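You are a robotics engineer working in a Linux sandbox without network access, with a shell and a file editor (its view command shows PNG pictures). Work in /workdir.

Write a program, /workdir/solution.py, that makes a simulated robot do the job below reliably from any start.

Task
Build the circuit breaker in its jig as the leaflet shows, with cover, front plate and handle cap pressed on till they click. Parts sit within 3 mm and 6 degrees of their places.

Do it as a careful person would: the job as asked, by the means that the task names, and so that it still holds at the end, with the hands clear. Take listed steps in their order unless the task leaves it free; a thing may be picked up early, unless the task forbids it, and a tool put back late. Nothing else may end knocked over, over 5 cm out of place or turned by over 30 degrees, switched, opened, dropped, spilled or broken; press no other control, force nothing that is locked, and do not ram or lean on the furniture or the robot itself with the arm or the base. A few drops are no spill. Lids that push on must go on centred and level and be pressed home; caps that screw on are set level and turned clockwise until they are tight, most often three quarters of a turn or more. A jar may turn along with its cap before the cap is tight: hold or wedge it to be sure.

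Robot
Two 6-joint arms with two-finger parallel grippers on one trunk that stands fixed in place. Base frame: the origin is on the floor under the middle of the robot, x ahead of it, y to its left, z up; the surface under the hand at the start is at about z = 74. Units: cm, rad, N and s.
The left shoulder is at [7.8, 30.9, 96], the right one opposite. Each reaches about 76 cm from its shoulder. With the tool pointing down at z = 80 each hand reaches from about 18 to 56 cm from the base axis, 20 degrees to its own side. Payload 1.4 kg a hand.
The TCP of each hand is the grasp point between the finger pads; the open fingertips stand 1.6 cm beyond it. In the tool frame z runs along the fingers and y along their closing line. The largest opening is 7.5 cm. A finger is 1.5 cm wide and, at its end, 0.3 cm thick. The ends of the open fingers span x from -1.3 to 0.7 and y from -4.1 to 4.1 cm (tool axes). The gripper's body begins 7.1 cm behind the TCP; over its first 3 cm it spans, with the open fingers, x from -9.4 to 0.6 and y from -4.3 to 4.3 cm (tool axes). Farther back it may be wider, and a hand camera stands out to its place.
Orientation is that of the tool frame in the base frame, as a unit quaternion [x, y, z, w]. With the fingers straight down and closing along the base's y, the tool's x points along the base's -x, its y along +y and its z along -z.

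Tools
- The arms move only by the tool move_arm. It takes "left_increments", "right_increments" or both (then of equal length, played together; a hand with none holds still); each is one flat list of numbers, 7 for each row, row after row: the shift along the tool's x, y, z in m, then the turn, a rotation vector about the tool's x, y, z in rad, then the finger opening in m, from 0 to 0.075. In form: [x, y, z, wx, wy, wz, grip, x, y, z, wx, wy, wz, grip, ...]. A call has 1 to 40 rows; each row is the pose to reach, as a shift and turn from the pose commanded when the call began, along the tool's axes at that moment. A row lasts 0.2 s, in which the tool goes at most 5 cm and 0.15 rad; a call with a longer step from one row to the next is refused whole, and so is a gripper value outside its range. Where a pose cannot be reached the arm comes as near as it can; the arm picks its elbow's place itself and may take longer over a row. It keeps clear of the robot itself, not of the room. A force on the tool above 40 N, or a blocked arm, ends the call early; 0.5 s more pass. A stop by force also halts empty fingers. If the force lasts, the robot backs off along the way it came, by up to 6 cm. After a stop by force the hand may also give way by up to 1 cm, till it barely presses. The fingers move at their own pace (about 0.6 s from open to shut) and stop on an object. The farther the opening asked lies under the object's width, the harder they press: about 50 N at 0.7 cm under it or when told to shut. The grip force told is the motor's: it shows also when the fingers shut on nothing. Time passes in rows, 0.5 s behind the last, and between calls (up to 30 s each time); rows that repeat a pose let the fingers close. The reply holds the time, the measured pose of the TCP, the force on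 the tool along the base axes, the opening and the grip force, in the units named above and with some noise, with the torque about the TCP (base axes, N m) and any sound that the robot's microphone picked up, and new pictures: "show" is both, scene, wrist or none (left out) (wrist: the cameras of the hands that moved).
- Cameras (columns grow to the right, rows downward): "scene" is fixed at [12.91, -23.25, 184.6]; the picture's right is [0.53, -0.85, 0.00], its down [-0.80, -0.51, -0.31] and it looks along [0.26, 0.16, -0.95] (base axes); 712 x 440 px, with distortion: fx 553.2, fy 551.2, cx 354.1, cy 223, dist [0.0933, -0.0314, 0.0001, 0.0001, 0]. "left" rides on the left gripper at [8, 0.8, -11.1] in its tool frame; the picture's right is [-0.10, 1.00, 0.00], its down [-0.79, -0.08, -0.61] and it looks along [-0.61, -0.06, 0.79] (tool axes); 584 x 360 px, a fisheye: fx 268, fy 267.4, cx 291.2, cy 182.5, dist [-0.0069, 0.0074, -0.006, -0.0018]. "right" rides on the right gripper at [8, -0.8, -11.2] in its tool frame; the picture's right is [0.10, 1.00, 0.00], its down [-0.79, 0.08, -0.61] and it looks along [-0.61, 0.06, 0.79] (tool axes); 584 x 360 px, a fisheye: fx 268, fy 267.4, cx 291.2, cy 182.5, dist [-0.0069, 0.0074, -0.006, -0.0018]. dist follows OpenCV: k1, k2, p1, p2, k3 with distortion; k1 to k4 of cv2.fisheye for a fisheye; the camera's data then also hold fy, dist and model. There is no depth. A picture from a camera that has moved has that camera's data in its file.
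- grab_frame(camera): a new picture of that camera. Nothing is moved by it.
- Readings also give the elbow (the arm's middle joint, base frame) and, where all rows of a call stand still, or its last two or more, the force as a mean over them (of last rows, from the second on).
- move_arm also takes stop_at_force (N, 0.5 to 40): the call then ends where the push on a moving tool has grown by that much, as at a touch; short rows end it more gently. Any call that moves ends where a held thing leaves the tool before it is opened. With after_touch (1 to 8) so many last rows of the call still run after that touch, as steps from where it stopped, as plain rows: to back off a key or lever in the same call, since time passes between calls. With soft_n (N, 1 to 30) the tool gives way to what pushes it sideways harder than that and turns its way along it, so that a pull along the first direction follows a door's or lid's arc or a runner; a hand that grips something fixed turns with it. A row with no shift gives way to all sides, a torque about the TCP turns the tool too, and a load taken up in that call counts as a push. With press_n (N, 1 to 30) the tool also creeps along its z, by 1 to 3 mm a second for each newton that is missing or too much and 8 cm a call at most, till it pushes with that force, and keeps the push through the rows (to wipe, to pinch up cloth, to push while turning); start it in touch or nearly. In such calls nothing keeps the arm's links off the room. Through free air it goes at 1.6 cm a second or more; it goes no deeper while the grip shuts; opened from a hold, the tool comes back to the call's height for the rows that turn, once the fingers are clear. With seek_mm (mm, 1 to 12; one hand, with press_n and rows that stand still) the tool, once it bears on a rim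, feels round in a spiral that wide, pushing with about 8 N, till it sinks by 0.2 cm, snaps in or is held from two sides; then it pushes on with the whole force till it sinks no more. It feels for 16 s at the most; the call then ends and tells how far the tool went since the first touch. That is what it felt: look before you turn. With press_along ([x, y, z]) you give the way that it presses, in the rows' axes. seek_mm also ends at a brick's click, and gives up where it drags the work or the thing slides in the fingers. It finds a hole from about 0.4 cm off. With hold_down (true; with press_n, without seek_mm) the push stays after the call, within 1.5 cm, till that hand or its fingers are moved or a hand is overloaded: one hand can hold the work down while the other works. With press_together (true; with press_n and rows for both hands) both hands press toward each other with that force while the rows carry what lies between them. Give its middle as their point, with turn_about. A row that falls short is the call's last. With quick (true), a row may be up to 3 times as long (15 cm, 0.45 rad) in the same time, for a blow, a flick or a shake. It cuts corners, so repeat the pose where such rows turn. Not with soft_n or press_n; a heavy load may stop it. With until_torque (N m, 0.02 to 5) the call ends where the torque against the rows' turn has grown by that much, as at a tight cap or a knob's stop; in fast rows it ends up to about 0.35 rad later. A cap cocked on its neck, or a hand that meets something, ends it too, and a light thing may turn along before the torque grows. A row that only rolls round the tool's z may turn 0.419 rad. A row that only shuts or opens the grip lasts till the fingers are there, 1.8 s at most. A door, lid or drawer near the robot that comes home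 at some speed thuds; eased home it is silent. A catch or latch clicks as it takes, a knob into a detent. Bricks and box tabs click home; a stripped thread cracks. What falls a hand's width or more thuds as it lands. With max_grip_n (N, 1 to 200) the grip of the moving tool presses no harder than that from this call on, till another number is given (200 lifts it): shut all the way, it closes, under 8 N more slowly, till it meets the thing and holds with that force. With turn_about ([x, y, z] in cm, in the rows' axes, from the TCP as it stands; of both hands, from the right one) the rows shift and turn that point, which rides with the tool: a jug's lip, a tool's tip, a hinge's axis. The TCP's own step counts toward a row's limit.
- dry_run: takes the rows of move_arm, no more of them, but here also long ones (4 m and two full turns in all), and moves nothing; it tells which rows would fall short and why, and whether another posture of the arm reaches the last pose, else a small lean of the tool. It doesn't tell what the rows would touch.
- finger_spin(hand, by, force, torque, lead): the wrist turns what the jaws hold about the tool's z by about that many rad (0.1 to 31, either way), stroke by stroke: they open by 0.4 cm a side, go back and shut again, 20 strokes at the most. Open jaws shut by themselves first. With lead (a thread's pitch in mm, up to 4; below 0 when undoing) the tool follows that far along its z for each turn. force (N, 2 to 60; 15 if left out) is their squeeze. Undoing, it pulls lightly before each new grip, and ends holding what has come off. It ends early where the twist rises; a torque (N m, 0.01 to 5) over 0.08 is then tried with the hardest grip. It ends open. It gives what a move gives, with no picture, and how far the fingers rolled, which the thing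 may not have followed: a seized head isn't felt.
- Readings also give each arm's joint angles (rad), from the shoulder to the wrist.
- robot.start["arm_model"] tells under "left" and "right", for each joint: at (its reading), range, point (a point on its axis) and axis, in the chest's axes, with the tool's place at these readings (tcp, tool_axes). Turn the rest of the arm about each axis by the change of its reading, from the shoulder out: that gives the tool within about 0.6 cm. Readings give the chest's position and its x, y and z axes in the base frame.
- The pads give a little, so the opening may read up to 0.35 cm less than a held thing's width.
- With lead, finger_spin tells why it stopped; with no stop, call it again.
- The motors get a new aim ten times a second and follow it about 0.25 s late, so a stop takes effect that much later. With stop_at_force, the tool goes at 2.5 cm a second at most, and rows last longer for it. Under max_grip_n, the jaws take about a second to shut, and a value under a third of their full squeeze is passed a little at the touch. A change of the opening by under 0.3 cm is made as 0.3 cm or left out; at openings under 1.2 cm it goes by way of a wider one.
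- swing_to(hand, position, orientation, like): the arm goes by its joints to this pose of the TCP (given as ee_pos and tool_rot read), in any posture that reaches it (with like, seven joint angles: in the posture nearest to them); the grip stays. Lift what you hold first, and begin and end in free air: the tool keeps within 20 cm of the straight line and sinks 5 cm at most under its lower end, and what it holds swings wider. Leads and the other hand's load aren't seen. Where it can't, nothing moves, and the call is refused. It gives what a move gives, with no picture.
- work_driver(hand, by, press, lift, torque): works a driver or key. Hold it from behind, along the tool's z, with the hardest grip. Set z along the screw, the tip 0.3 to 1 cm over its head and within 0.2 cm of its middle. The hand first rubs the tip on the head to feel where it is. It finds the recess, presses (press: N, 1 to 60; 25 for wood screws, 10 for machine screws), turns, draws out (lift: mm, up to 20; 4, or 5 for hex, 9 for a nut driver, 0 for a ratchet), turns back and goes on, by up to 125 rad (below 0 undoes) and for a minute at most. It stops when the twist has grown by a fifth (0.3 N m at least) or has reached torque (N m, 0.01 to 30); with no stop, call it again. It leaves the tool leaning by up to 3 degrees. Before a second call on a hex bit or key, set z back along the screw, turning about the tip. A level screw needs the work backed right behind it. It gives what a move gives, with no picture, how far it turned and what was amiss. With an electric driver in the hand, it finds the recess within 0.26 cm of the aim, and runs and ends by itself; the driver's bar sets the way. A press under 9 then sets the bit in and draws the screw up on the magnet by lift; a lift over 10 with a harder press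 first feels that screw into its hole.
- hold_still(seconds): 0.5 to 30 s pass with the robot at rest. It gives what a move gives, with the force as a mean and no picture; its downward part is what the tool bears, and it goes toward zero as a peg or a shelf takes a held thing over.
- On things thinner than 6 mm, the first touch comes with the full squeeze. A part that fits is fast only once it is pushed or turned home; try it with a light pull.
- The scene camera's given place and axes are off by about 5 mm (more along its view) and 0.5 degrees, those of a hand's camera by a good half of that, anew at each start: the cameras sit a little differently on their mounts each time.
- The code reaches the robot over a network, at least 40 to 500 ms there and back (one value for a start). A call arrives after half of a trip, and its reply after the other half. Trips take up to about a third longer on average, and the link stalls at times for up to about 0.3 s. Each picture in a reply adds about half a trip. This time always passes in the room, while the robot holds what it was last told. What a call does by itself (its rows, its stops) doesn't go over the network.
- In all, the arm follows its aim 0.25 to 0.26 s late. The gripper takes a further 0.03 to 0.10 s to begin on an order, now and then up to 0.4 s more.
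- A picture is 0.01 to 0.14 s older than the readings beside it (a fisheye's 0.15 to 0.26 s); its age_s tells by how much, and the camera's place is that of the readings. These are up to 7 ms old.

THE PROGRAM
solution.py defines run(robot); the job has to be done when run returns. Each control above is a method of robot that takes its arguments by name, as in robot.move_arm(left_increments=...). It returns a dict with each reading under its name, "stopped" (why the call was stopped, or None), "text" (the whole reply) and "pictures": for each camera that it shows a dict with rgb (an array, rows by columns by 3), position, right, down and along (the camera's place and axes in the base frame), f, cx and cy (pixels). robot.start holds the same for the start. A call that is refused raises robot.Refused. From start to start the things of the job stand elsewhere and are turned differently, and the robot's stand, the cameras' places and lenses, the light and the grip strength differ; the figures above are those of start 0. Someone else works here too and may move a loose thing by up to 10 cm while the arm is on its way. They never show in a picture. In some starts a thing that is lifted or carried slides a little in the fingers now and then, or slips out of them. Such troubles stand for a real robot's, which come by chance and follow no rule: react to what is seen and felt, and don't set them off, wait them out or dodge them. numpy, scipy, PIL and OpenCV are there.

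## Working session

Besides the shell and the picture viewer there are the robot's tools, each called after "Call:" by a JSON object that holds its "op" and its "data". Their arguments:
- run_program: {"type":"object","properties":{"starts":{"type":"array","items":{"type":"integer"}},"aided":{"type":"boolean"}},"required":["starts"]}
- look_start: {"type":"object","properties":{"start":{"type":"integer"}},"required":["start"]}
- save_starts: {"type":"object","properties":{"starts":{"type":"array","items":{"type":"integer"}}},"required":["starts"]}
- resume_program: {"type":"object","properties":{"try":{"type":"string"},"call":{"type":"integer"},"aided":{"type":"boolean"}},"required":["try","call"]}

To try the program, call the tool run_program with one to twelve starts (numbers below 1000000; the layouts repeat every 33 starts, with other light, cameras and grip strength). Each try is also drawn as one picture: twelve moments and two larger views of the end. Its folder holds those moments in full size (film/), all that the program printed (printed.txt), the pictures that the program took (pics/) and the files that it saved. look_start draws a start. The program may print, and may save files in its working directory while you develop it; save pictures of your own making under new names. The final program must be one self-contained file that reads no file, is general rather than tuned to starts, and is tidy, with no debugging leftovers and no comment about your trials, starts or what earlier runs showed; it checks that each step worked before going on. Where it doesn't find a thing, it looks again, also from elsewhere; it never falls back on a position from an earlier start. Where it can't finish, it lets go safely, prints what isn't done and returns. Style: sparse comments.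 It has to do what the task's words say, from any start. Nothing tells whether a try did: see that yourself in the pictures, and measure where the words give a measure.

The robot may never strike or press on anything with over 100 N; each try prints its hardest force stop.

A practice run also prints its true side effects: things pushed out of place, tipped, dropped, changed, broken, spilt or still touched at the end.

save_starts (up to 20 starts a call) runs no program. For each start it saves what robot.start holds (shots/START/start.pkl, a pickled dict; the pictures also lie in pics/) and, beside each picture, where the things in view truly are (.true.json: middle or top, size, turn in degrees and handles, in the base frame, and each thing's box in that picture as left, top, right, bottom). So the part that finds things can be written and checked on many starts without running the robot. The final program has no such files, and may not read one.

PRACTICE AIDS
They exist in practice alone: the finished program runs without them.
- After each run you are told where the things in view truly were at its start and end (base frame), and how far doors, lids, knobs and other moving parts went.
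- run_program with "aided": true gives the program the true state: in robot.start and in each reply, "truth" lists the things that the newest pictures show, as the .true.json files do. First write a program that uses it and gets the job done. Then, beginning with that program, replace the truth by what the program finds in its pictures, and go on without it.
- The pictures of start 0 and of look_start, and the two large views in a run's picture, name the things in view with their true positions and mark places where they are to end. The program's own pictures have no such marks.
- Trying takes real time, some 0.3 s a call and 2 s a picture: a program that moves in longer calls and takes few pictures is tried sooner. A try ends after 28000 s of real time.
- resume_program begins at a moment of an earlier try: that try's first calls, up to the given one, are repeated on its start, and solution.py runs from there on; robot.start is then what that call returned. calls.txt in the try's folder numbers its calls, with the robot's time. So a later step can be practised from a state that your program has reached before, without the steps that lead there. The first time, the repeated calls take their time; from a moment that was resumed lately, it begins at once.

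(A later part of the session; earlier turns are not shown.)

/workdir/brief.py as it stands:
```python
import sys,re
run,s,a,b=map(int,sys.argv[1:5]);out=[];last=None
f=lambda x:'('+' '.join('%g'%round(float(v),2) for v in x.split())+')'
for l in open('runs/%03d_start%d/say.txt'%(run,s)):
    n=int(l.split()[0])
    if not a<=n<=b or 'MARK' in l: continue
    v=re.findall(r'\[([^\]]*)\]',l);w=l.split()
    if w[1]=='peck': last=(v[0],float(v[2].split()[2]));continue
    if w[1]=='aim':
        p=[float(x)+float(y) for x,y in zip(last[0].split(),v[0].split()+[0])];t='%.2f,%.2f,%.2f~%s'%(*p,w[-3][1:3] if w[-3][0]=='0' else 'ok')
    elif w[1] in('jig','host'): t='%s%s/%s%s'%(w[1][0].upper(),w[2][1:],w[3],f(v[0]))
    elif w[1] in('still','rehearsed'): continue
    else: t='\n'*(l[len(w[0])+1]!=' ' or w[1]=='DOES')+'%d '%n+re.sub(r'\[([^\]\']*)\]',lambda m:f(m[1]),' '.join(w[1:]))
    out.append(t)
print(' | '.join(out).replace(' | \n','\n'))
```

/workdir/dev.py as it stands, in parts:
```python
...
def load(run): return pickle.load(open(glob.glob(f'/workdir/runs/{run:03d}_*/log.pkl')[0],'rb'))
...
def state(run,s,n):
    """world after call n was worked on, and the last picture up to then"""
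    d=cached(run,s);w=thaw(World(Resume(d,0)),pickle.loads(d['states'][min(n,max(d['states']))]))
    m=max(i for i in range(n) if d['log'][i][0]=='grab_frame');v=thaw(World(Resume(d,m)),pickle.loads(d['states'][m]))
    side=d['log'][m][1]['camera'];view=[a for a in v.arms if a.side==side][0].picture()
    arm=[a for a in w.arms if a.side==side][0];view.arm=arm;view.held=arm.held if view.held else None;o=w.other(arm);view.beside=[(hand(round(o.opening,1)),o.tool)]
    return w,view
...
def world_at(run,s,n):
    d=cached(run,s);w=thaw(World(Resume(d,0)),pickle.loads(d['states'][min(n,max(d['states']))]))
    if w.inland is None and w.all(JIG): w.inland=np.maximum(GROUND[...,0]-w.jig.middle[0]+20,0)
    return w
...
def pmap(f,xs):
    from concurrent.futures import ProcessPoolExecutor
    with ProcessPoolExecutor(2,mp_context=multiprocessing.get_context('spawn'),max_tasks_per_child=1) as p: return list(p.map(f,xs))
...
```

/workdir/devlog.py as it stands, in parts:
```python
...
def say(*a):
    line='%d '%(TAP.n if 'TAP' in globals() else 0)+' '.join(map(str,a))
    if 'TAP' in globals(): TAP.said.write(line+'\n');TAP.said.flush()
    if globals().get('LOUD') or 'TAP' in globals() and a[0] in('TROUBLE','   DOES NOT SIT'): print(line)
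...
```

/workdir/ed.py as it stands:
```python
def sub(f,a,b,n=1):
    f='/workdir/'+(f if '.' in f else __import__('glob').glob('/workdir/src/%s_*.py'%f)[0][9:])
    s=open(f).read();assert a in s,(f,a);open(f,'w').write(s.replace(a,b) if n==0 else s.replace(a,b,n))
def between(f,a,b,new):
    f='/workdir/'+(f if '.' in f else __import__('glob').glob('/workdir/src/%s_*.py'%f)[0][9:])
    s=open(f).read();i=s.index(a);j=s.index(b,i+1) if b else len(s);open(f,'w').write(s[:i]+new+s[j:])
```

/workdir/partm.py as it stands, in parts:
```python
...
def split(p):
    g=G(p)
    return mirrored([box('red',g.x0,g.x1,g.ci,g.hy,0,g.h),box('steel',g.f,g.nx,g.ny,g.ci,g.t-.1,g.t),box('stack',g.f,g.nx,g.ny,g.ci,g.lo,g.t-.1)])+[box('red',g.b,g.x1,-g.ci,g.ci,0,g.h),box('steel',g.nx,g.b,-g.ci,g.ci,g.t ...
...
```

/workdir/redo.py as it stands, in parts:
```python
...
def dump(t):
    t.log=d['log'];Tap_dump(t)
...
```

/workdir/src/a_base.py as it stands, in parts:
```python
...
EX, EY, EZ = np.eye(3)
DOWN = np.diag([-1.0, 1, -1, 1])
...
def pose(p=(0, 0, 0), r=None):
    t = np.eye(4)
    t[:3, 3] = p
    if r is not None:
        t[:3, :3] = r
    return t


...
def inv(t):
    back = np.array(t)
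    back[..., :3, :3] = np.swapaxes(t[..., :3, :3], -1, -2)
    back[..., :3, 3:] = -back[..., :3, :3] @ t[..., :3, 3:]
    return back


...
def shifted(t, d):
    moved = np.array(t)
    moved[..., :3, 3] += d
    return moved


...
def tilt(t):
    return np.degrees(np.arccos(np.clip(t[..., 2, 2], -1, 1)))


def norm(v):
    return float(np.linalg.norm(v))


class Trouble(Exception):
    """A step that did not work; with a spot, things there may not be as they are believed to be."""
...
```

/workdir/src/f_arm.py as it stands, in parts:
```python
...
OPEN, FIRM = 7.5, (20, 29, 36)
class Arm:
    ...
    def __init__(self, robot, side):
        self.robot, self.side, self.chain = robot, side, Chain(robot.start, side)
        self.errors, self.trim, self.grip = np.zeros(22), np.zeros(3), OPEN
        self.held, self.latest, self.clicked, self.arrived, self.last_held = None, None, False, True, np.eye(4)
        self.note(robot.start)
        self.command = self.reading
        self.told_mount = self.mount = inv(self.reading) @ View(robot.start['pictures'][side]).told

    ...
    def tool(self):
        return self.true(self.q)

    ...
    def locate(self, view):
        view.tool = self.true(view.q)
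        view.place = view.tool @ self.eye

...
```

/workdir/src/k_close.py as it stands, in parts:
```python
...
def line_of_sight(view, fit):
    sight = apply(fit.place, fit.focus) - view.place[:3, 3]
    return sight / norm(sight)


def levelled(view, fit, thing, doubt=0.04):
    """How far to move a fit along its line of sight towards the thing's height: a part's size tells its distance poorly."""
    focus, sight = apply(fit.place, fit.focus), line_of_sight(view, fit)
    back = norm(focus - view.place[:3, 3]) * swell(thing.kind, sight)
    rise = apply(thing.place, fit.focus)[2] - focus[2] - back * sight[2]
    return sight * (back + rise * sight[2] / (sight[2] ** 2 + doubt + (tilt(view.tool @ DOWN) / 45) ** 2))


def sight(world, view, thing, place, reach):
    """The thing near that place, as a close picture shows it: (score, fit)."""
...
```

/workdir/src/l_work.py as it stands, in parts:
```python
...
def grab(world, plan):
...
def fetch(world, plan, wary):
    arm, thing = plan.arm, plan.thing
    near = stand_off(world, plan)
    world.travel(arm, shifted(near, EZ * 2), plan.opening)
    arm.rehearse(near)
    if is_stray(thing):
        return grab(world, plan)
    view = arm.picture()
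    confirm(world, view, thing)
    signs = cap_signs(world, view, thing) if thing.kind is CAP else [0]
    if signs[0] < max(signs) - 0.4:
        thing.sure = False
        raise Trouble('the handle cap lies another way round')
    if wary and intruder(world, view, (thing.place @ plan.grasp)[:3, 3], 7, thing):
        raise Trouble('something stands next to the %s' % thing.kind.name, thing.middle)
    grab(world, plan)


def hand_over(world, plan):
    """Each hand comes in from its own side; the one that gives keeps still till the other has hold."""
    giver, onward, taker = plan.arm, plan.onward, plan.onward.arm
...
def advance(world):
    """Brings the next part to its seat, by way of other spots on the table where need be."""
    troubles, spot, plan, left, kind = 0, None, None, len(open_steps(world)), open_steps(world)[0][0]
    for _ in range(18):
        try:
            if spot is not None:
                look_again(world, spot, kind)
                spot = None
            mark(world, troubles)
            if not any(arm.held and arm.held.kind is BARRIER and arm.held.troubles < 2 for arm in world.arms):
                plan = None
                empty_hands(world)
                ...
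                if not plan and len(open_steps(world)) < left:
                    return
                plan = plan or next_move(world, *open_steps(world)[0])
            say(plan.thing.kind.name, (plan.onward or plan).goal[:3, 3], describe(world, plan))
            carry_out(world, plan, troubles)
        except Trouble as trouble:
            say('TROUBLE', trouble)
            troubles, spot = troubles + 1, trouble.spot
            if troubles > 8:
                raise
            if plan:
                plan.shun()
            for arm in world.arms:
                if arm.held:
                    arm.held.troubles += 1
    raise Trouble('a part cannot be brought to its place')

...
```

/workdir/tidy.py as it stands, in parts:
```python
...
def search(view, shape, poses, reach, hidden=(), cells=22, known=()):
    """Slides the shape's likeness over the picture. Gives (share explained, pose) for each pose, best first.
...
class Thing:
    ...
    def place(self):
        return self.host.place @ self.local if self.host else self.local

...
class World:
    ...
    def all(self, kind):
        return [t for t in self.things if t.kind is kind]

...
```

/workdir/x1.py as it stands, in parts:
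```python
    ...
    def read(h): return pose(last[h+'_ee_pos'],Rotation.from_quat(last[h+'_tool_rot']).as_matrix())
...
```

```bash
cd /workdir && python3 brief.py 28 131 40 340 | cut -c1-900
```

```text
40 fixed contact (41.5 -2.5 74) fixe (40 -3) Rx0/0>(41 -3)=9.4 | 44 sight 1.01+0.85 (0.11 -0.23 0.43) 0.7 | 44 solved (0.04 0.05 -0.03) (0.05 0.08 0) | 45 at (-0 -0.01 0.01) (0.09 -0.11 0.27) (-0.2 0.4 0.5) | 46 grip 1.42 of 1.48 | 47 held 0.89 (-0.26 -0.13 -0.09) (0.09 -0.32 0.02) bias 0.39 | 51 down (0.04 -0.08 -0.1) (-1.7 -0.5 3.2)
54 fixed contact (5.16 0 1.31) fixe (42 -3) Ry45/45d0.2=8.0 | 57 sight 0.73+0.84 (-0.12 0.12 0.58) -0.4 | 57 solved (0.04 0.04 -0.24) (0.13 0.15 0) | 58 at (0.05 -0.07 0.01) (0.1 0.19 0.17) (-0.8 0.9 0.5) | 59 grip 1.94 of 2.00 | 60 held 0.74 (-0.02 -0.02 -0.52) (-0.01 0.06 0.31) bias 0.07 | J.70/734(0.01 -0.14 -0.07) | J.69/665(-0.02 -0.35 -0.27) | 66 side 0.63 (-0.1 -0 0.07) (-0 -0.32 -0)
66 TROUBLE the fixed contact sits badly in the fingers | 71 down (0.03 0.22 0.4) (-2.5 -0.6 4.3)
74 fixed contact (5.16 0 1.31) fixe (48 10) Ry40/40d0.2=8.2 | 77 sight 0.90+0.76 (0.05 -0.03 0.38) 0.3 | 77 solved (0.03 -0.01 -0.05) (0.15 0.05 0) | 78 at (-0.15 -0.17 0.08) (0.07 -0.23 0.21) (0 0.2 0.8) | 79 grip 1.94 of 2.00 | 80 held 0.81 (0.01 0.01 -0.44) (0.01 -0.08 0.71) bias 0.15 | J.73/722(-0.01 -0.4 0.09) | J.70/665(0.01 -0.29 -0.2) | 87 side 0.79 (0.13 0 -0.04) (-0 -0.31 -0)
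87 TROUBLE the fixed contact sits badly in the fingers | 92 down (0.19 0.21 0.27) (-1.4 0 2.6)
95 fixed contact (5.16 0 1.31) fixe (48 10) Ry45/45d0.2=8.6 | 99 sight 0.86+0.88 (-0.19 -0.24 0.27) -0.2 | 99 solved (0.03 -0.02 -0.04) (0.15 0.05 0) | 100 at (-0.23 0.02 -0.12) (-0.08 -0.66 -0.04) (-0.3 -0.2 0.6) | 101 grip 1.91 of 2.00 | 102 held 0.76 (-0.02 -0.02 -0.4) (0.04 -0.08 0.5) bias 0.05 | J.72/713(0.08 -0.03 -0.1) | J.69/663(-0.01 -0.25 -0.23) | 109 side 0.76 (0.01 0 0.04) (-0 -0.1 0)
109 TROUBLE the fixed contact sits badly in the fingers | 114 down (0.21 -0.09 0.34) (-4 -1.4 6.4)
117 fixed contact (5.16 0 1.31) fixe (42 -3) Ry40/40d0.2=8.8 | 120 sight 0.69+0.81 (-0.07 -0.03 0.32) 0.6 | 120 solved (0.03 0.03 -0.02) (0.15 0.04 0) | 121 at (-0 -0.2 -0.07) (0.03 -0.22 0.04) (-0.5 -0.5 0.1) | 122 grip 1.94 of 2.00 | 123 held 0.85 (-0.03 0.02 -0.46) (0 -0.13 0.74) bias 0.15 | J.76/733(0 -0.3 0.09) | J.71/664(-0 -0.22 -0.2) | 129 side 0.65 (0.14 0 -0.06) (-0 -0.13 0) | 0.03,0.10,0.52~.3 | J.66/757(-0 -0.18 0.02) | 0.12,0.03,0.47~.3 | 0.15,0.01,0.62~.1 | 0.37,0.32,2.46~.0 | J.72/731(-0.07 -0.35 0.05) | 0.14,0.04,0.52~.2 | -0.00,0.00,0.60~.5 | 147 end (-0.04 -0.3 0.66) | J.73/790(-0.04 -0.11 0.14) | 151 sits 0.81 110 | 151 off (0.08 -0.03 0.09) (0.36 0.33 0.09) misfit 1.9 | J.73/810(-0.03 -0.1 0.13)
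151 fixed contact (5.16 3.4 1.31) fixe (53 37) Ly45/45d0.2=10.3 | 155 sight 0.89+0.70 (-0.23 -0.18 0.4) -0.2 | 155 solved (0 -0.03 -0.06) (0.11 -0.06 0) | 156 at (0.11 0 0.06) (-0.04 0.35 0.02) (0.5 0.2 1.4) | 157 grip 1.91 of 2.00 | 158 held 0.77 (-0 0.01 -0.41) (0.06 -0.18 0.38) bias 0.07 | J.72/636(-0.15 0.07 0.04) | J.80/551(0.05 0.49 -0.35) | 165 side 0.79 (-0.25 -0 -0.07) (0 -0.29 0)
165 TROUBLE the fixed contact sits badly in the fingers | 170 down (0.21 0.01 0.17) (-2.8 0.2 4.8)
173 fixed contact (5.16 3.4 1.31) fixe (49 12) Ly45/45d0.2=10.8 | 177 sight 0.74+0.77 (0.09 -0.04 0.34) 0.1 | 177 solved (-0.04 0.03 -0.02) (0.17 0.02 0) | 178 at (-0.03 -0.01 -0.07) (0.03 -0.07 0.08) (-0.1 0.5 0.8) | 179 grip 1.91 of 2.00 | 180 held 0.73 (-0 0.02 -0.42) (-0.04 -0.25 -0.15) bias 0.07 | J.71/620(-0.11 0.05 0.05) | J.80/551(0.03 0.47 -0.35) | 186 side 0.76 (-0.08 -0 -0.06) (-0 -0.32 0) | 0.05,0.01,0.42~.6 | J.67/676(-0.16 0.11 -0) | 0.13,-0.03,0.46~.3 | 0.14,-0.07,0.47~.2 | 0.08,-0.02,0.43~.5 | J.70/679(-0.16 0.09 -0.02) | 0.17,-0.03,0.48~.2 | 0.17,-0.08,0.45~.2 | 0.15,-0.04,0.47~.2 | J.68/676(-0.14 0.09 -0) | 0.16,-0.05,0.47~.2 | 0.09,-0.03,0.47~.4 | 0.07,-0.06,0.49~.4 | J.67/684(-0.1 0.08 -0.01) | 0.09,-0.02,0.48~.4 | 0.05,-0.05,0.47~.4 | 0.20,-0.06,0.46~.1 | J.67/678(-0.11 0.07 0) | 0.12,-0.03,0.45~.4 | 0.02,-0.03,0.47~.5 | 236 end (-0.1 0.05 0.47) | J.69/649(0.05 0.17 
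240 fixed contact (44 11 74) fixe (45 16) Ly0/0>(44 11)=8.8 | 244 sight 0.78+0.72 (-0.23 -0.18 0.23) 0.4 | 244 solved (0.04 0 0.01) (0.06 0 0) | 245 at (-0.15 -0.3 -0.06) (0.51 -0.11 -0.11) (-0.5 0.1 1.2) | 246 at (0.01 0.03 -0.02) (0.31 -0.28 -0.1) (-0.1 0.3 0.4) | 247 grip 1.91 of 2.00 | 248 held 0.88 (-0.1 -0.01 0.04) (-0 0.14 -0.08) bias 0.20 | 252 down (0.05 -0 -0.03) (0.7 -1 3.7)
255 fixed contact (5.16 -3.4 1.31) fixe (44 11) Ry40/40d0.2=7.3 | 260 sight 0.93+0.85 (-0.03 -0.16 0.28) 0.2 | 260 solved (0 0 -0.01) (0.02 0.1 0) | 261 at (0.18 -0.03 0.07) (0.38 -0.14 -0.08) (1.5 0.2 1.1) | 262 grip 1.91 of 2.00 | 263 held 0.83 (-0.07 0 -0.36) (-0.02 -0.33 -0.03) bias 0.12 | J.72/681(0.1 0.11 -0.11) | J.83/572(-0.07 -0.14 -0.17) | 269 side 0.69 (-0.02 0 0.04) (-0 -0.36 -0)
269 TROUBLE the fixed contact sits badly in the fingers | 274 down (0.03 0.04 0.34) (-2.6 -2.2 8)
277 fixed contact (5.16 -3.4 1.31) fixe (41 0) Ry40/40d0.2=7.9 | 280 sight 0.92+0.84 (0.02 -0.08 0.27) -0.2 | 280 solved (-0 -0.01 0) (0.04 0.08 0) | 281 at (-0.18 -0 0.01) (-0.01 -0.32 -0.13) (-0.5 -0.1 1.1) | 282 grip 1.91 of 2.00 | 283 held 0.83 (-0.03 0.01 -0.37) (-0.01 -0.28 0.42) bias 0.14 | J.71/656(0.13 0.07 -0.14) | J.77/549(-0.01 -0.09 -0.11) | 289 side 0.76 (-0.05 0 0.05) (-0 -0.78 -0) | -0.03,0.00,0.48~.5 | J.66/708(0.03 0.04 -0.06) | 0.02,0.01,0.48~.5 | 0.00,-0.02,0.51~.5 | 0.03,-0.04,0.49~.5 | J.66/694(-0.02 -0.02 -0.06) | 0.02,0.06,0.44~.6 | 306 end (0.05 0.08 0.36) | J.69/700(-0.03 0.17 0.01) | 310 sits 0.81 108 | 310 off (0.08 -0.02 0.06) (0.15 0.34 0.06) misfit 1.2 | J.69/699(-0.04 0.17 0)
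310 splitter pack (4.7 0 1.8) spli (40 -10) Ry40/40=3.4 | 314 sight 0.63+0.83 (0.11 -0.17 0.06) 0.5 | 314 solved (0.02 0.03 -0.01) (0.03 0.03 0) | 315 at (-0.11 -0.01 0.16) (-0.22 -0.02 -0.03) (0.9 -0.4 1.5) | 316 grip 2.90 of 3.02 | 317 held 0.77 (-0.04 0 -0.38) (-0.01 0.14 0.03) bias 0.01 | J.70/784(0.05 0 -0.09) | J.72/633(-0.07 -0.23 -0.23) | 324 side 0.57 (-0.08 0 -0.04) (-0 0.03 -0) | 0.05,-0.04,0.29~.9 | 327 end (0.1 -0.03 0.2) | J.72/655(0.11 0.12 -0.01) | 331 sits 0.78 164 | 331 off (-0.06 -0.04 0.18) (0.33 0.18 -1.01) misfit 2.7 | J.71/653(0.1 0.11 0)
331 splitter pack (4.7 3.4 1.8) spli (66 15) Ly40/40d1.1=7.0 | 335 sight 0.81+0.84 (-0.1 -0.31 0.02) -0.6 | 335 solved (0.01 0.01 0.01) (0.02 0 0) | 336 at (-0.08 0.09 0.03) (0.02 -0.38 0.14) (0.4 -0.7 1.2) | 337 grip 2.87 of 3.02 | 338 held 0.70 (-0.09 -0.01 -0.12) (0.04 0.01 -0.13) bias -0.03
```

```bash
cd /workdir && cat src/h_world.py | sed -n 1,177p; cat src/d_view.py | sed -n 60,140p
```

```text
# ---------------------------------------------------------------- what stands where

ERRORS = np.r_[[0.05] * 6, [0.02] * 4, [1] * 3, [0.01] * 3, [0.04] * 3, [0.003] * 3]
STANDING = (0.3, 0.3, 0.12, 0.006, 0.006, 0.08)


@functools.lru_cache(40)
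def hand(opening, paint='finger'):
    return Shape(finger_solids(opening, paint) + PALM)


class Thing:
    """A thing on the table, or one whose place is given in a host (the jig or the rack).

    sure: of its way round. astray: whether it may lie in any attitude. home: whether it sits in its host as it should;
    None while that is not known.
    """

    home, astray = True, False

    def __init__(self, kind, local, host=None, sure=False):
        self.kind, self.local, self.seat, self.host, self.sure = kind, local, local, host, sure or kind.twins is None

    @property
    def place(self):
        return self.host.place @ self.local if self.host else self.local

    @property
    def middle(self):
        return apply(self.place, self.kind.shape.centre)


class Sighting:
    """A thing's place as one picture gives it, with the weight that this has for the calibration."""

    def __init__(self, view, thing, fit):
        self.arm, self.q, self.thing, self.back = view.arm, view.q, thing, inv(fit.place) @ view.place
        self.back[:3, 3] += (self.back[:3, 3] - fit.focus) * swell(thing.kind, apply(fit.place, fit.focus) - view.place[:3, 3])
        blur = np.linalg.inv(fit.info + np.diag([1, 1, 1, 25, 25, 25]))
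        self.pull = blur @ fit.pull
        tool = adjoint(inv(fit.place) @ view.tool) * np.r_[[0.05] * 3, [0.002] * 3]
        size = thing.kind.shape.radius
        depth = np.r_[self.back[:3, 3] * max(0.03 / size, 0.011 * (thing.kind in SWELL)), 0, 0, 0]
        own = np.diag(np.r_[[0.02] * 3, [0.03 / size] * 3] ** 2)
        self.white = np.linalg.cholesky(np.linalg.inv(blur + tool @ tool.T + np.outer(depth, depth) + own)).T


def nudged(places, step):
    moved = shifted(places, (step[0], step[1], 0))
    moved[..., :3, :3] = rot(EZ * step[2]) @ places[..., :3, :3]
    return moved


class World:
    """The things on the table and the errors of the arms, both worked out from the hands' pictures."""

    def __init__(self, robot):
        self.arms = [Arm(robot, 'left'), Arm(robot, 'right')]
        self.things, self.sightings, self.doubts, self.inland = [], [], [], None

    def all(self, kind):
        return [t for t in self.things if t.kind is kind]

    @property
    def jig(self):
        return self.all(JIG)[0]

    def other(self, arm):
        return self.arms[arm is self.arms[0]]

    def nearest_arms(self, point):
        return sorted(self.arms, key=lambda arm: norm(point - arm.chain.base))

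    def loose(self):
        return [t for t in self.things if t.kind in ORDER and not t.host]

    def occupant(self, kind, seat):
        middle = apply(self.jig.place @ seat, kind.shape.centre)
        return next((t for t in self.all(kind) if t.host is self.jig and t.home and norm(t.middle - middle) < 1), None)

    def scene(self, view, skip=()):
        shapes = [(t.kind.shape, t.place) for t in self.things if t not in skip]
        shapes += [(t.kind.shape, view.tool @ t.place) for t in [view.held] if t and t not in skip]
        return shapes + view.beside + [(hand(round(view.opening, 1)), view.tool)]

    def case(self, view):
        """The scene with the jig first, and the cover as a piece of it once that is on."""
        covers = [t for t in self.all(COVER) if t.host and t.home]
        return [(CLOSED if covers else JIG.shape, self.jig.place)] + self.scene(view, [self.jig, *covers])

    def relief(self, skip=()):
        return Relief([(STAND if t.kind is LEAFLET else t.kind.shape, t.place, 0.1 if t.kind is JIG or t.host else 0.3)
                       for t in self.things if t not in skip])

    def fit(self, view, thing, spread=STANDING, reaches=(4, 3, 2, 2), guess=None):
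        shapes = [(thing.kind.shape, thing.place)] + self.scene(view, [thing])
        return Fit(view, shapes, spread, reaches, guess=guess)

    def move(self, thing, place):
        """Gives a thing a new place; its sightings so far keep the old one."""
        old = Thing(thing.kind, thing.place)
        for sighting in self.sightings:
            if sighting.thing is thing:
                sighting.thing = old
        thing.local = inv(thing.host.place) @ place if thing.host else place

    def solve(self, rounds=2):
        things = list({id(s.thing): s.thing for s in self.sightings}.values())
        size = 44 + 3 * len(things)
        stiff = np.r_[1 / ERRORS ** 2, 1 / ERRORS ** 2, np.full(size - 44, 0.01)]
        for _ in range(rounds):
            a, b = np.diag(stiff), -stiff * np.r_[self.arms[0].errors, self.arms[1].errors, np.zeros(size - 44)]
            for first, arm in zip((0, 22), self.arms):
                mine = [s for s in self.sightings if s.arm is arm]
                if not mine:
                    continue
                q, back, pull, white, places = map(np.array, zip(*[(s.q, s.back, s.pull, s.white, s.thing.place) for s in mine]))
                loads, columns = arm.chain.loads(q), 44 + 3 * np.array([things.index(s.thing) for s in mine])

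                def misses(errors, at):
                    eyes = arm.true(q, errors, loads) @ twist(errors[16:]) @ arm.mount
                    return np.einsum('nij,nj->ni', white, untwist(back @ inv(eyes) @ at) - pull)

                miss, slope = misses(arm.errors, places), np.zeros((len(mine), 6, size))
                for i, step in enumerate(np.eye(22) * 1e-5):
                    slope[:, :, first + i] = (misses(arm.errors + step, places) - miss) * 1e5
                for i, step in enumerate(np.eye(3) * 1e-5):
                    slope[np.arange(len(mine)), :, columns + i] = (misses(arm.errors, nudged(places, step)) - miss) * 1e5
                weight = (1 + (miss ** 2).sum(1) / 12) ** -0.5
                slope, miss = (slope * weight[:, None, None]).reshape(-1, size), (miss * weight[:, None]).ravel()
                a, b = a + slope.T @ slope, b - slope.T @ miss
            step = np.linalg.solve(a, b)
            for first, arm in zip((0, 22), self.arms):
                arm.errors = arm.errors + step[first:first + 22]
            for thing, move in zip(things, step[44:].reshape(-1, 3)):
                thing.local = nudged(thing.local, move)

    # ------------------------------------------------------------ moving about

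    def travel(self, arm, goal, grip=None, speed=4.0):
        self.park(self.other(arm))
        self.drive(arm, goal, grip, speed)

    def drive(self, arm, goal, grip=None, speed=4.0):
        for _ in range(3):
            path = route(arm, goal, self.relief())
            arm.follow(path, speed, grip)
            if min(norm((arm.tool - t)[:3, 3]) for t in (goal, arm.true(path[-1]))) < 2.5:
                return
        raise OutOfReach('the %s hand does not get where it should' % arm.side, goal[:3, 3])

    def park(self, arm):
        outward = 60 * np.sign(arm.chain.base[1])
        if abs(np.degrees(arm.q[0]) - outward) > 10:
            self.drive(arm, shifted(turn(EZ, outward) @ shifted(DOWN, (30, 0, 0)), (*arm.chain.base[:2], 98)))

    def viewpoint(self, arm, target, far, roll=0, lean=0, bearing=0):
        """A pose from which the hand's camera has a clear sight of the target."""
        relief, (x, y, _) = self.relief(), target - arm.chain.base
        for back, more in itertools.product((0, 5, 10), (0, 10, -10, 20, -20, 30, 40)):
            t = turn(EZ, np.degrees(np.arctan2(y, x)) + bearing) @ turn(EY, -lean - more) @ DOWN @ turn(EZ, roll)
            t = shifted(t, target - apply(t, arm.mount[:3, 3] + (far + back) * np.array([-0.31, 0, 0.95])))
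            if arm.room(t) > 0.1 and relief.air(arm, t) > 2.5:
                return t

    def look(self, arm, target, far, roll=0, lean=0, bearing=0):
        goal = self.viewpoint(arm, np.array(target, float), far, roll, lean, bearing)
        if goal is None:
            return []
        self.park(self.other(arm))
        with contextlib.suppress(OutOfReach):
            self.drive(arm, goal)
        if not arm.held and arm.grip < 4 and self.relief().gap(arm.tool, OPEN) > 1:
            arm.set_grip(OPEN)
        return [arm.picture()]
        i = np.flatnonzero(facing[shape.sides].any(1))
        points = apply(t, shape.marks[i])
        uv = view.pixels(points)
        along = (view.pixels(points + shape.tangents[i] @ t[:3, :3].T * 0.01) - uv) * 100
        length = np.linalg.norm(along, axis=1)
        far = np.linalg.norm(points - eye, axis=1)
        scale = view.focal[0] / far
        ok = view.inside(uv) & (length > 0.3 * scale)
        i, uv, far, length, along = i[ok], uv[ok], far[ok], length[ok], along[ok]
        across = along[:, ::-1] * (1, -1) / length[:, None]
        ok = cast(things, eye, view.rays(uv))[0] > far - 0.06
        i, uv, far, length, across = i[ok], uv[ok], far[ok], length[ok], across[ok]
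        met = [cast(things, eye, view.rays(uv + across * s)) for s in (-1.3, 1.3, -3.5, 3.5)]
        change = tone(*met[1][1:3]) - tone(*met[0][1:3])
        contrast = np.linalg.norm(change, axis=1)
        shiny = np.isin(met[0][1], METALS) | np.isin(met[1][1], METALS) | (met[0][1] == met[1][1])
        shiny &= far < 16  # near the hand, its shadow and its mirror image may turn a contrast round
        ok = (contrast > 30) & ((met[0][3] == 0) | (met[1][3] == 0))
        for depth, paint, _, _ in met:
            ok &= (paint != FINGER) | (depth > far)
        self.index, self.across, self.shiny = i[ok], across[ok], shiny[ok] | shape.plain
        self.marks, self.contrast = shape.marks[self.index], contrast[ok]
        self.change = change[ok] / contrast[ok, None]
        self.weight = np.minimum(length[ok] / 12, 1)

    def measure(self, t, reach):
        """Offsets of the seen edges in pixels, their weights, and how they vary with a twist of the thing."""
        view, n = self.view, self.across
        if not len(n):
            return np.zeros(0), np.zeros(0), np.zeros((0, 6))
        local = inv(view.place) @ t
        p = apply(local, self.marks)
        uv = view.lens(p)
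        s = np.arange(-reach - 1.5, reach + 1.6, 0.5)
        line = uv[:, None] + n[:, None] * s[:, None]
        along = n[:, None, ::-1] * (1.2, -1.2)
        profile = (view.sample(line) + view.sample(line + along) + view.sample(line - along)) / 3
        slope = profile[:, 4:] - profile[:, :-4]
        match, strength = (slope * self.change[:, None]).sum(2), np.linalg.norm(slope, axis=2) + 1e-6
        match = np.maximum(match * np.clip(match / strength, 0, 1) ** 2, 0.7 * strength * self.shiny[:, None])
        mid, s = match[:, 1:-1], s[3:-3]
        peak = (mid >= match[:, :-2]) & (mid > match[:, 2:])
        fit = np.minimum(mid / self.contrast[:, None], 0.55) * np.exp(-0.5 * (s / reach) ** 2) * peak
        j, each = fit.argmax(1), np.arange(len(n))
        a, b, c = match[each, j], match[each, j + 1], match[each, j + 2]
        offset = s[j] + 0.25 * (a - c) / np.minimum(a - 2 * b + c, -1e-6)
        found = (fit[each, j] > 0.08) & (b > 9)
        weight = found * self.weight * np.clip(b / 35, 0, 1) ** 2
        grad = np.stack([((view.lens(p + local[:3, k] * 0.01) - uv) * n).sum(1) * 100 for k in range(3)], 1)
        return np.where(found, offset, 0), weight, np.c_[grad, np.cross(self.marks, grad)]


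class Fit:
    """Where the edges put the first of the things; spread says how far it may be from where it is given, in the axes of frame.

    more: further views of it, each with the other things in it.
    """

    def __init__(self, view, things, spread, reaches, frame=None, guess=None, more=()):
        (shape, prior), scenes = things[0], [(view, things[1:]), *more]
        frame = pose(prior[:3, 3]) if frame is None else frame
        stiff = adjoint(inv(frame) @ prior) / np.array(spread)[:, None]
        stiff, t = stiff.T @ stiff, prior if guess is None else guess
        for n, reach in enumerate(reaches):
            if n % 2 == 0:
                outlines = [Outline(view, [(shape, t)] + others) for view, others in scenes]
            offset, weight, slope = map(np.concatenate, zip(*[outline.measure(t, reach) for outline in outlines]))
            step, away = np.zeros(6), untwist(inv(prior) @ t)
            for tolerance in (0.6, 0.6, 0.3, 0.3, 0.3, 0.3):
                w = weight / (1 + ((offset - slope @ step) / (reach * tolerance)) ** 2) ** 2 / (reach * 0.3) ** 2
                info = slope.T @ (w[:, None] * slope)
                step = np.linalg.solve(info + stiff, slope.T @ (w * offset) - stiff @ away)
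            t = t @ twist(step)
        offset = offset - slope @ step
        self.place, self.info, self.pull = t, info, slope.T @ (w * offset)
        marks, shares = map(np.concatenate, zip(*[(outline.marks, outline.weight) for outline in outlines]))
        self.seen, self.focus = shares.sum(), (w @ marks + 1e-6 * shape.centre) / (w.sum() + 1e-6)
        self.score = ((np.abs(offset) < 1) * (weight > 0)) @ shares / max(self.seen, 8)


def hues(rgb):
```

```bash
cd /workdir && cat > t50.py <<'E'
from dev import *
import dev;dev.LOUD=False
def one(a):
    run,s=a;out=[];L=open('runs/%03d_start%d/say.txt'%a).read().split('\n');last=None
    for l in L:
        w_=l.split()
        if len(w_)<2: continue
        if w_[1]=='solved': last=int(w_[0])
        if w_[1]=='held' and last and int(w_[0])-last<7:
            m=int(w_[0]);off=np.array(re.search(r'\[([^\]]*)\]',l)[1].split(),float)
            w2=world_at(run,s,m);arm=[x for x in w2.arms if x.held]
            if not arm: continue
            arm=arm[0];lean=tilt(arm.tool@DOWN)
            if lean<15 and m%3: continue
            w,v=state(run,s,last);c=(arm.tool@arm.held.place)[:3,3]
            th=min(w.all(arm.held.kind),key=lambda t:norm(t.place[:3,3]-c))
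            v.arm.locate(v)
            sc,fit=sight(w,v,th,th.place,0.5)
            r=(shifted(fit.place,levelled(v,fit,th))-th.place)[:3,3]
            out.append((run,s,m,th.kind.name,lean,line_of_sight(v,fit),(fit.place-th.place)[:3,3],r,arm.tool[:3,:3]@off,float(w_[2]),arm.held.sight@arm.tool[:3,:3].T))
    return out
if __name__=='__main__':
    R=sum(pmap(one,[(28,s) for s in(113,114,115,116,118,119,120,121,122,123,131)]),[])
    pickle.dump(R,open('t50.pkl','wb'))
E
OMP_NUM_THREADS=1 OPENBLAS_NUM_THREADS=1 timeout 570 python3 t50.py; ./py <<'E'
R=pickle.load(open('t50.pkl','rb'));print(len(R))
for lo,hi in((0,15),(15,25),(25,33),(33,38),(38,70)):
    for nm,sel in (('low cam',lambda r:r[10][2]>-0.62),('high cam',lambda r:r[10][2]<=-0.62)):
        S=[r for r in R if lo<=r[4]<hi and sel(r)]
        if len(S)<3: continue
        a=np.array([(r[7][2],r[8][2],r[5][2]) for r in S])
        print(lo,nm,len(S),'resid %.2f+-%.2f held %.2f+-%.2f corr %.2f  diff %.2f+-%.2f sightz %.2f'%(a[:,0].mean(),a[:,0].std(),a[:,1].mean(),a[:,1].std(),np.corrcoef(a[:,:2].T)[0,1],(a[:,1]-a[:,0]).mean(),(a[:,1]-a[:,0]).std(),a[:,2].mean()))
for r in R:
    if r[4]>33: print(r[1],r[2],r[3][:5],'%.0f'%r[4],r[7],r[8])
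E
```

```text
146
0 high cam 49 resid -0.01+-0.01 held 0.04+-0.06 corr -0.17  diff 0.04+-0.06 sightz -0.89
15 low cam 18 resid -0.02+-0.03 held 0.06+-0.07 corr 0.71  diff 0.07+-0.05 sightz -0.74
15 high cam 23 resid 0.00+-0.03 held 0.08+-0.05 corr 0.42  diff 0.08+-0.05 sightz -0.86
25 low cam 11 resid -0.01+-0.08 held 0.14+-0.14 corr 0.83  diff 0.15+-0.09 sightz -0.63
25 high cam 7 resid 0.06+-0.06 held 0.17+-0.16 corr 0.48  diff 0.11+-0.14 sightz -0.99
33 low cam 12 resid 0.01+-0.04 held 0.16+-0.07 corr 0.63  diff 0.15+-0.05 sightz -0.61
38 low cam 24 resid 0.07+-0.10 held 0.20+-0.15 corr 0.69  diff 0.13+-0.11 sightz -0.53
113 349 handl 46 [-0.07 -0.04  0.06] [-0.01 -0.   -0.02]
114 170 split 40 [ 0.11 -0.09 -0.15] [ 0.38 -0.22 -0.13]
115 193 split 35 [-0.01 -0.    0.02] [-0.13 -0.05  0.27]
115 328 toggl 35 [-0.01 -0.    0.02] [0.03 0.02 0.17]
116 64 fixed 35 [-0.07 -0.02  0.08] [-0.22 -0.05  0.28]
116 99 fixed 40 [-0.15  0.04  0.14] [-0.38  0.12  0.28]
116 135 split 35 [-0.01 -0.    0.02] [-0.13 -0.07  0.16]
116 451 handl 45 [-0. -0. -0.] [0.15 0.34 0.02]
118 440 handl 45 [-0.03 -0.05  0.02] [-0.06 -0.09  0.11]
119 120 fixed 35 [ 0.01  0.   -0.01] [-0.22 -0.15  0.19]
119 600 handl 47 [-0.15 -0.13  0.09] [-0.   -0.02 -0.01]
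120 248 split 35 [ 0.01 -0.   -0.03] [-0.14  0.04  0.07]
120 461 shunt 51 [ 0.1   0.11 -0.13] [-0.17 -0.15  0.06]
120 537 handl 47 [-0.12  0.44  0.21] [-0.1   0.22  0.35]
121 89 fixed 35 [ 0.02 -0.02  0.03] [ 0.04 -0.03  0.17]
121 116 fixed 40 [ 0.03 -0.04 -0.05] [ 0.08 -0.06  0.15]
121 151 split 40 [-0.05 -0.    0.05] [-0.15  0.01  0.22]
121 171 split 35 [-0.   -0.06 -0.08] [ 0.02 -0.04  0.06]
121 280 trip  35 [-0.02 -0.02  0.03] [-0.03 -0.08  0.07]
121 351 trip  50 [ 0.01  0.03 -0.02] [-0.04 -0.19  0.23]
121 634 handl 41 [-0.    0.01 -0.08] [-0.    0.01  0.01]
121 650 handl 45 [-0.01 -0.03 -0.14] [-0.01 -0.04  0.11]
123 138 fixed 35 [-0.03 -0.02  0.03] [-0.09 -0.07  0.15]
123 219 split 35 [ 0.03 -0.01 -0.03] [-0.2   0.08  0.09]
123 589 handl 40 [ 0.02 -0.07  0.04] [ 0.02 -0.2   0.12]
131 60 fixed 45 [-0.16 -0.18  0.23] [-0.24 -0.26  0.38]
131 80 fixed 40 [-0.12 -0.08  0.15] [-0.26 -0.14  0.33]
131 102 fixed 45 [-0.13 -0.08  0.13] [-0.22 -0.15  0.29]
131 123 fixed 40 [-0.13 -0.01  0.13] [-0.27  0.01  0.37]
131 158 fixed 45 [-0.13  0.02  0.15] [-0.29  0.02  0.29]
131 180 fixed 45 [-0.21  0.02  0.2 ] [-0.3   0.02  0.3 ]
131 263 fixed 40 [-0.02 -0.1   0.11] [-0.05 -0.17  0.32]
131 283 fixed 41 [-0.04 -0.09  0.1 ] [-0.12 -0.18  0.3 ]
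131 317 split 40 [-0.03  0.    0.03] [-0.21  0.    0.32]
131 338 split 40 [-0.02  0.01  0.02] [-0.01 -0.    0.15]
131 375 split 35 [ 0.01  0.02 -0.02] [-0.01  0.    0.19]
131 435 trip  46 [-0.11 -0.08  0.14] [-0.52 -0.52  0.37]
131 695 handl 45 [-0.21 -0.1   0.11] [ 0.04 -0.01  0.01]
```

```bash
cd /workdir && cat > e1.py <<'E'
from ed import *
sub('l',"""        raise Trouble('something stands next to the %s' % thing.kind.name, thing.middle)
    grab(world, plan)
""","""        raise Trouble('something stands next to the %s' % thing.kind.name, thing.middle)
    lean = min(tilt(near @ DOWN) / 40, 1.1) ** 2 if plan.drop else 0  # a leaning hand tends to take a part too deep
    plan.grasp = plan.grasp @ pose(EZ * -arm.overshoot * lean)
    grab(world, plan)
    arm.overshoot = np.clip(arm.overshoot + 0.6 * lean * (inv(plan.shut) - arm.held.place)[2, 3], 0, 0.45)
""")
sub('f',"self.errors, self.trim, self.grip = np.zeros(22), np.zeros(3), OPEN","self.errors, self.trim, self.overshoot, self.grip = np.zeros(22), np.zeros(3), 0.15, OPEN")
sub('l',"for _ in range(18):","for _ in range(26):")
sub('l',"if troubles > 8:","if troubles > 11:")
E
python3 e1.py; python3 brief.py 28 120 555 860 | cut -c1-2600
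```

```text
J.82/1229(0.1 -0.07 0.07) | H.30/8(0.12 0.02 0) | 0.14,0.06,0.73~.0 | J.83/1174(0.09 -0.05 0.03) | H.00/4(0.12 0.02 0) | 0.04,0.10,0.73~.0 | -0.06,0.09,0.01~.9 | 561 HEARD snap None | 561 pressed 20 (-2.6 -0.4 20.8) True | 562 end (0.03 0.12 0.03)
565 phase barrier (10.03 -1.7 1.31) phas (40 25) Ry45/45=6.2 | 568 sight 0.59+0.60 (-0.01 -0.41 0.09) 0.2 | 569 at (0.02 -0.02 0.01) (0.34 0.06 0.1) (-0.1 2 0.5) | 570 grip 0.40 of 0.28 | 571 HEARD None stopped in row 6 (right hand): the held thing left the tool; the commanded pose is now the measured one
571 TROUBLE the phase barrier slipped out of the fingers | 578 stray phase barrier 0.83 193 (40.17 17.81 76.66) (-1 0.02 -0.01) | 578 looked; missing () | 588 astray phase barrier 1.73 (40.09 17.86 76.8) (-1 0.01 0.01) | 1.72 (40.09 17.87 76.8) (-1 -0.01 -0.01) | 1.72 (40.09 17.87 76.8) (1 -0.01 0.01) | 1.72 (40.09 17.86 76.8) (1 0.01 -0.01) | 1.62 (40.09 17.91 76.75) (-0.01 0.01 -1) | 1.62 (40.09 17.91 76.75) (0.01 0.01 1) | | 588 spine (-0.5 0 -0.5 -1) | 588 top (0 -0.02 0) (-1.72 -3.28 -1.72 0)
588 phase barrier (10.03 -1.7 1.31) phas (40 18) Ly21/70>(30 -7)=5.9 then phas (40 18) Ry111/20=0.0 | 591 at (-0.1 0.05 -0.08) (-0.16 -0.75 -0.33) (-1.2 -0.1 0.7) | 592 grip 0.16 of 0.28 | 598 at (0.06 -0.06 0) (-0.23 0.48 -0.39) (0 0.4 0.6) | 599 grip 0.36 of 0.28 | J.96/423(-0.01 0.2 0.03) | J.84/745(0.35 -0.11 -0.01) | 609 side 0.69 (0.25 0 -0.7) (0 0 0) | -0.02,0.13,2.20~.0 | J.95/430(0.06 0.07 0.06) | J.84/747(0.34 -0.09 -0.02) | 613 side 0.79 (-0.05 0 -0.05) (0 1 0) | 0.09,0.05,2.19~.0 | J.83/746(0.36 -0.1 -0.04) | 616 side 0.79 (-0.05 0 -0.1) (0 0 0) | -0.02,0.01,2.18~.0 | J.83/746(0.38 -0.09 -0.03) | 619 side 0.79 (-0.05 0 -0.05) (0 1 0) | 0.02,0.06,2.17~.0 | J.91/442(0.05 0.1 0.08) | J.83/747(0.4 -0.07 -0.04) |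 623 side 0.80 (-0.05 0 -0.05) (0 1 0) | 0.38,-0.09,1.84~.0 | J.83/748(0.41 -0.05 -0.03) | 627 side 0.79 (-0.11 0 -0.15) (0 2.5 0) | 0.03,-0.01,2.13~.0 | J.83/750(0.38 -0.06 -0.04) | 630 side 0.80 (-0.16 0 -0.14) (0 4 0) | 0.11,0.09,2.18~.0 | J.99/398(0.05 0.02 0.08) | J.83/750(0.38 -0.05 -0.04) | 634 side 0.79 (0 0 0) (0 -0.5 0) | -0.02,-0.08,-0.14~.9 | 637 end (0.03 -0.01 -0.07) | J.81/686(0.41 -0.02 -0.01) | 641 side sits 0.21 (-0.01 0 -0.1) (0 4 0) | J.84/514(0.02 0.04 0.04) | 645 sits 0.60 79 | 645 off (0.17 -0 -0.13) (-0.16 1.35 -0.69) misfit 1.1
645 phase barrier (10.03 1.7 1.31) phas (48 25) Ly40/40=5.9 | 649 sight 0.80+0.70 (0.1 0.04 0.26) -0.6 | 649 solved (0.01 -0.04 -0.01) (-0.01 0.05 0) | 650 at (0.07 -0.01 0.02) (0.04 0.38 -0.09) (0.3 -0.4 0.8) | 651 grip 0.36 of 0.28 | J.89/326(0.11 0.04 0.16) | J.83/623(0.05 0.16 0.05) | 659 side 0.64 (-0.25 0 0.25) (0 -0.5 0) | 0.19,-0.13,1.96~.0 | J.73/243(-0.38 0.17 0.18) | J.84/619(0.05 0.15 0.05) | 663 side 0.63 (-0.4 0 -0.09) (0 1.5 0) | 0.45,-0.18,1.83~.0 | J.83/620(0.05 0.14 0.07) | 667 side 0.61 (0.04 0 -0.15) (0 4 0) | 0.15,-0.14,1.81~.0 | J.82/621(0.05 0.17 0.05) | 671 side 0.61 (-0 0 -0.15) (0 0.5 0) | 0.05,-0.09,1.99~.0 | J.78/271(0.06 0.25 0.21) | J.83/616(0.06 0.14 0.07) | 675 side 0.60 (0.15 0 0.15) (0 -0.5 0) | 0.14,-0.11,2.03~.0 | J.84/612(0.07 0.13 0.03) | 678 side 0.62 (0.1 0 0.05) (0 1 0) | 0.20,-0.02,2.16~.0 | J.83/610(0.07 0.13 0.02) | 681 side 0.61 (0.1 0 -0.15) (0 -0.5 0) | 0.10,-0.09,2.09~.0 | J.62/200(-0.51 0.19 0.22) | J.83/609(0.08 0.11 0.04) | 685 side 0.59 (-0.06 0 0.2) (0 -1.5 0) | 0.01,-0.06,2.10~.0 | J.83/609(0.08 0.11 0.04) | 688 side 0.60 (-0.1 0 0.1) (0 0.5 0) | 0.09,0.01,2.12~.0 | J.84/608(0.06 0.1 0.02) | 691 side 0.61 (-0.1 0 0.1) (0 0.5 0) | 0.03,0.00,2.13~.0 | J.77/266(0.04 0.26 0.21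) | J.84/607(0.06 0.08 0.02) | 695 side 0.62 (-0.05 0 0.15) (0 1 0) | 0.04,-0.02,2.12~.0 | J.83/607(0.07 0.07 0.03) | 698 side 0.59 (-0.05 0 0.2) (0 1 0) | 0.01,0.04,2.10~.0 | J.83/606(0.06 0.06 0.03) | 701 side 0.60 (-0.1 0 0.15) (0 1 0) | 0.46,-0.23,1.95~.0 | J.89/269(0.09 0.29 0.22) | J.84/605(0.07 0.05 0.02) | 705 side 0.61 (-0.04 0 0.15) (0 2.5 0) | 0.02,0.04,2.10~.0 | J.84/606(0.07 0.06 0.03) | 708 side 0.63 (0.1 0 0.2) (0 -0.5 0) | 0.52,-0.24,1.97~.0 | J.84/604(0.06 0.05 0.03) | 711 side 0.62 (0.1 0 -0.05) (0 0 0) | 0.03,0.03,2.11~.0 | J.78/270(0.05 0.28 0.21) | J.84/603(0.08 0.05 0.04) | 715 side 0.60 (0.11 0 0.14) (0 3 0) | 0.38,-0.10,2.09~.0 | J.83/604(0.09 0.04 0.05) | 718 side 0.60 (0.1 0 0.1) (0 -0.5 0) | 0.68,-0.31,1.18~.0 | J.85/604(0.09 0.05 0.06) | 722 side 0.63 (0.1 0 -0.05) (0 0 0) | 0.51,-0.26,1.95~.0 | J.88/263(0.05 0.3 0.2) | J.84/603(0.08 0.05 0.06) | 726 side 0.61 (0.15 0 -0.05) (0 0.5 0) | 0.52,-0.18,2.02~.0 | J.84/603(0.09 0.06 0.05) | 729 side 0.62 (0.1 0 -0.05) (0 0 0) | 0.08,0.02,2.13~.0 | J.84/602(0.08 0.04 0.06) | 732 side 0.58 (0.1 0 0.15) (0 0.5 0) | 0.32,-0.07,2.12~.0 | J.83/270(0.03 0.27 0.2) | J.84/602(0.09 0.05 0.05) | 736 side 0.61 (0.1 0 -0) (0 0.5 0) | 0.01,0.03,2.14~.0 | J.84/602(0.08 0.04 0.05) | 739 side 0.59 (0.1 0 0.05) (0 0 0) | 0.28,0.04,2.10~.0
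740 TROUBLE the phase barrier does not go in
740 phase barrier (10.03 1.7 1.31) phas (48 25) Ly40/40=5.9 | J.83/236(-0.06 0.13 0.18) | J.82/636(0.03 0.19 0.06) | 747 side 0.62 (0.2 0 0.05) (0 1 0) | 0.26,-0.12,1.92~.0 | J.72/231(0.06 0.27 0.23) | J.81/631(0.03 0.18 0.07) | 751 side 0.61 (-0.2 0 0.15) (0 0 0)
751 TROUBLE the phase barrier sits badly in the fingers | 756 down (0.19 -0.1 -0.33) (0.8 0 1.9) | 770 astray phase barrier 1.22 (39.55 2.99 74.41) (0.04 1 0.01) | 1.22 (39.55 2.99 74.41) (0.04 -1 -0.01) | 1.11 (39.6 2.96 74.31) (-0.01 1 -0.08) | 1.11 (39.6 2.96 74.31) (-0.01 -1 0.08) | 1.11 (39.6 2.96 74.31) (0.01 -1 -0.08) | 1.10 (39.6 2.96 74.31) (0.01 1 0.08) | | 770 spine (-1.5 0.81 -0.5 -1.5)
770 phase barrier (10.03 1.7 1.31) phas (40 3) Lx2/90>(46 -7)=7.1 then phas (40 3) Ry89/20=0.0 | 773 at (0.07 0.04 -0.07) (-0.42 -0.29 0.19) (0.7 -0.6 1.3) | 775 grip 5.42 of 5.50 | 782 at (-0.37 -0.01 -0.68) (-0.35 -0.4 -0.28) (-0.2 0.1 0.2) | 783 at (-0.04 0.07 -0.22) (-0.31 -0.29 -0.05) (-0.4 0.6 0.9) | 784 grip 0.40 of 0.28 | J.92/413(0.04 0.03 0.07) | J.76/721(-0.21 -0.06 -0.14) | 794 side 0.88 (-0.02 0 0.3) (0 -4.5 0) | 0.06,-0.04,-0.07~.9 | 797 end (0.1 -0.01 0.01) | J.75/695(-0.19 0.01 -0.09) | 801 side sits 0.33 (0.05 0 0.1) (0 1 0)
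801 phase barrier (-10.03 1.7 1.31) phas (42 25) Ly10/10=0.7 | 805 sight 0.93+0.69 (0.18 -0.04 0.22) 0.2 | 805 solved (0 -0 -0) (0 -0.01 0) | 806 at (0.06 -0.06 -0.01) (-0.33 -0.19 0.08) (0.2 -0.9 1) | 807 grip 0.16 of 0.28 | J.76/703(0.15 0.02 0.04) | J.76/590(0.08 -0.08 -0.1) | 813 side 0.59 (-0.1 0 0.3) (0 -0.5 0) | -0.05,0.08,0.04~.9 | 816 end (0.1 0.1 0.08) | J.77/518(0.08 -0.08 -0.1) | 820 side sits -0.01 (-0.04 0 0.15) (0 3 0) | J.69/895(0.23 0.08 0.11) | 824 sits 0.62 97 | 824 off (-0.11 0.15 -0.27) (0.6 2.52 0.07) misfit 2.6
824 phase barrier (-10.03 -1.7 1.31) phas (45 25) Ly20/20=1.2 | 827 sight 1.19+0.73 (-0 0.11 0.19) 0.2 | 827 solved (-0 0 -0) (-0.01 0 0) | 828 at (0.12 -0.02 0.02) (-0.2 0.18 -0.08) (0.4 -0.1 1.8) | 829 grip 0.16 of 0.28 | J.70/736(0.06 0.05 0.05) | J.75/477(0.09 -0.12 -0.04) | 835 side 0.62 (-0.1 0 0.15) (0 0.5 0) | -0.00,0.11,-0.06~.9 | 838 end (0.06 0.15 -0.01) | J.75/434(0.09 -0.08 -0.08) | 842 side sits 0.22 (0.01 0 0.15) (0 2 0) | J.67/776(0.02 -0.13 0.1) | 846 sits 0.70 84 | 846 off (-0.18 0.26 -0.36) (0.85 1.56 -0.72) misfit 3.8
```

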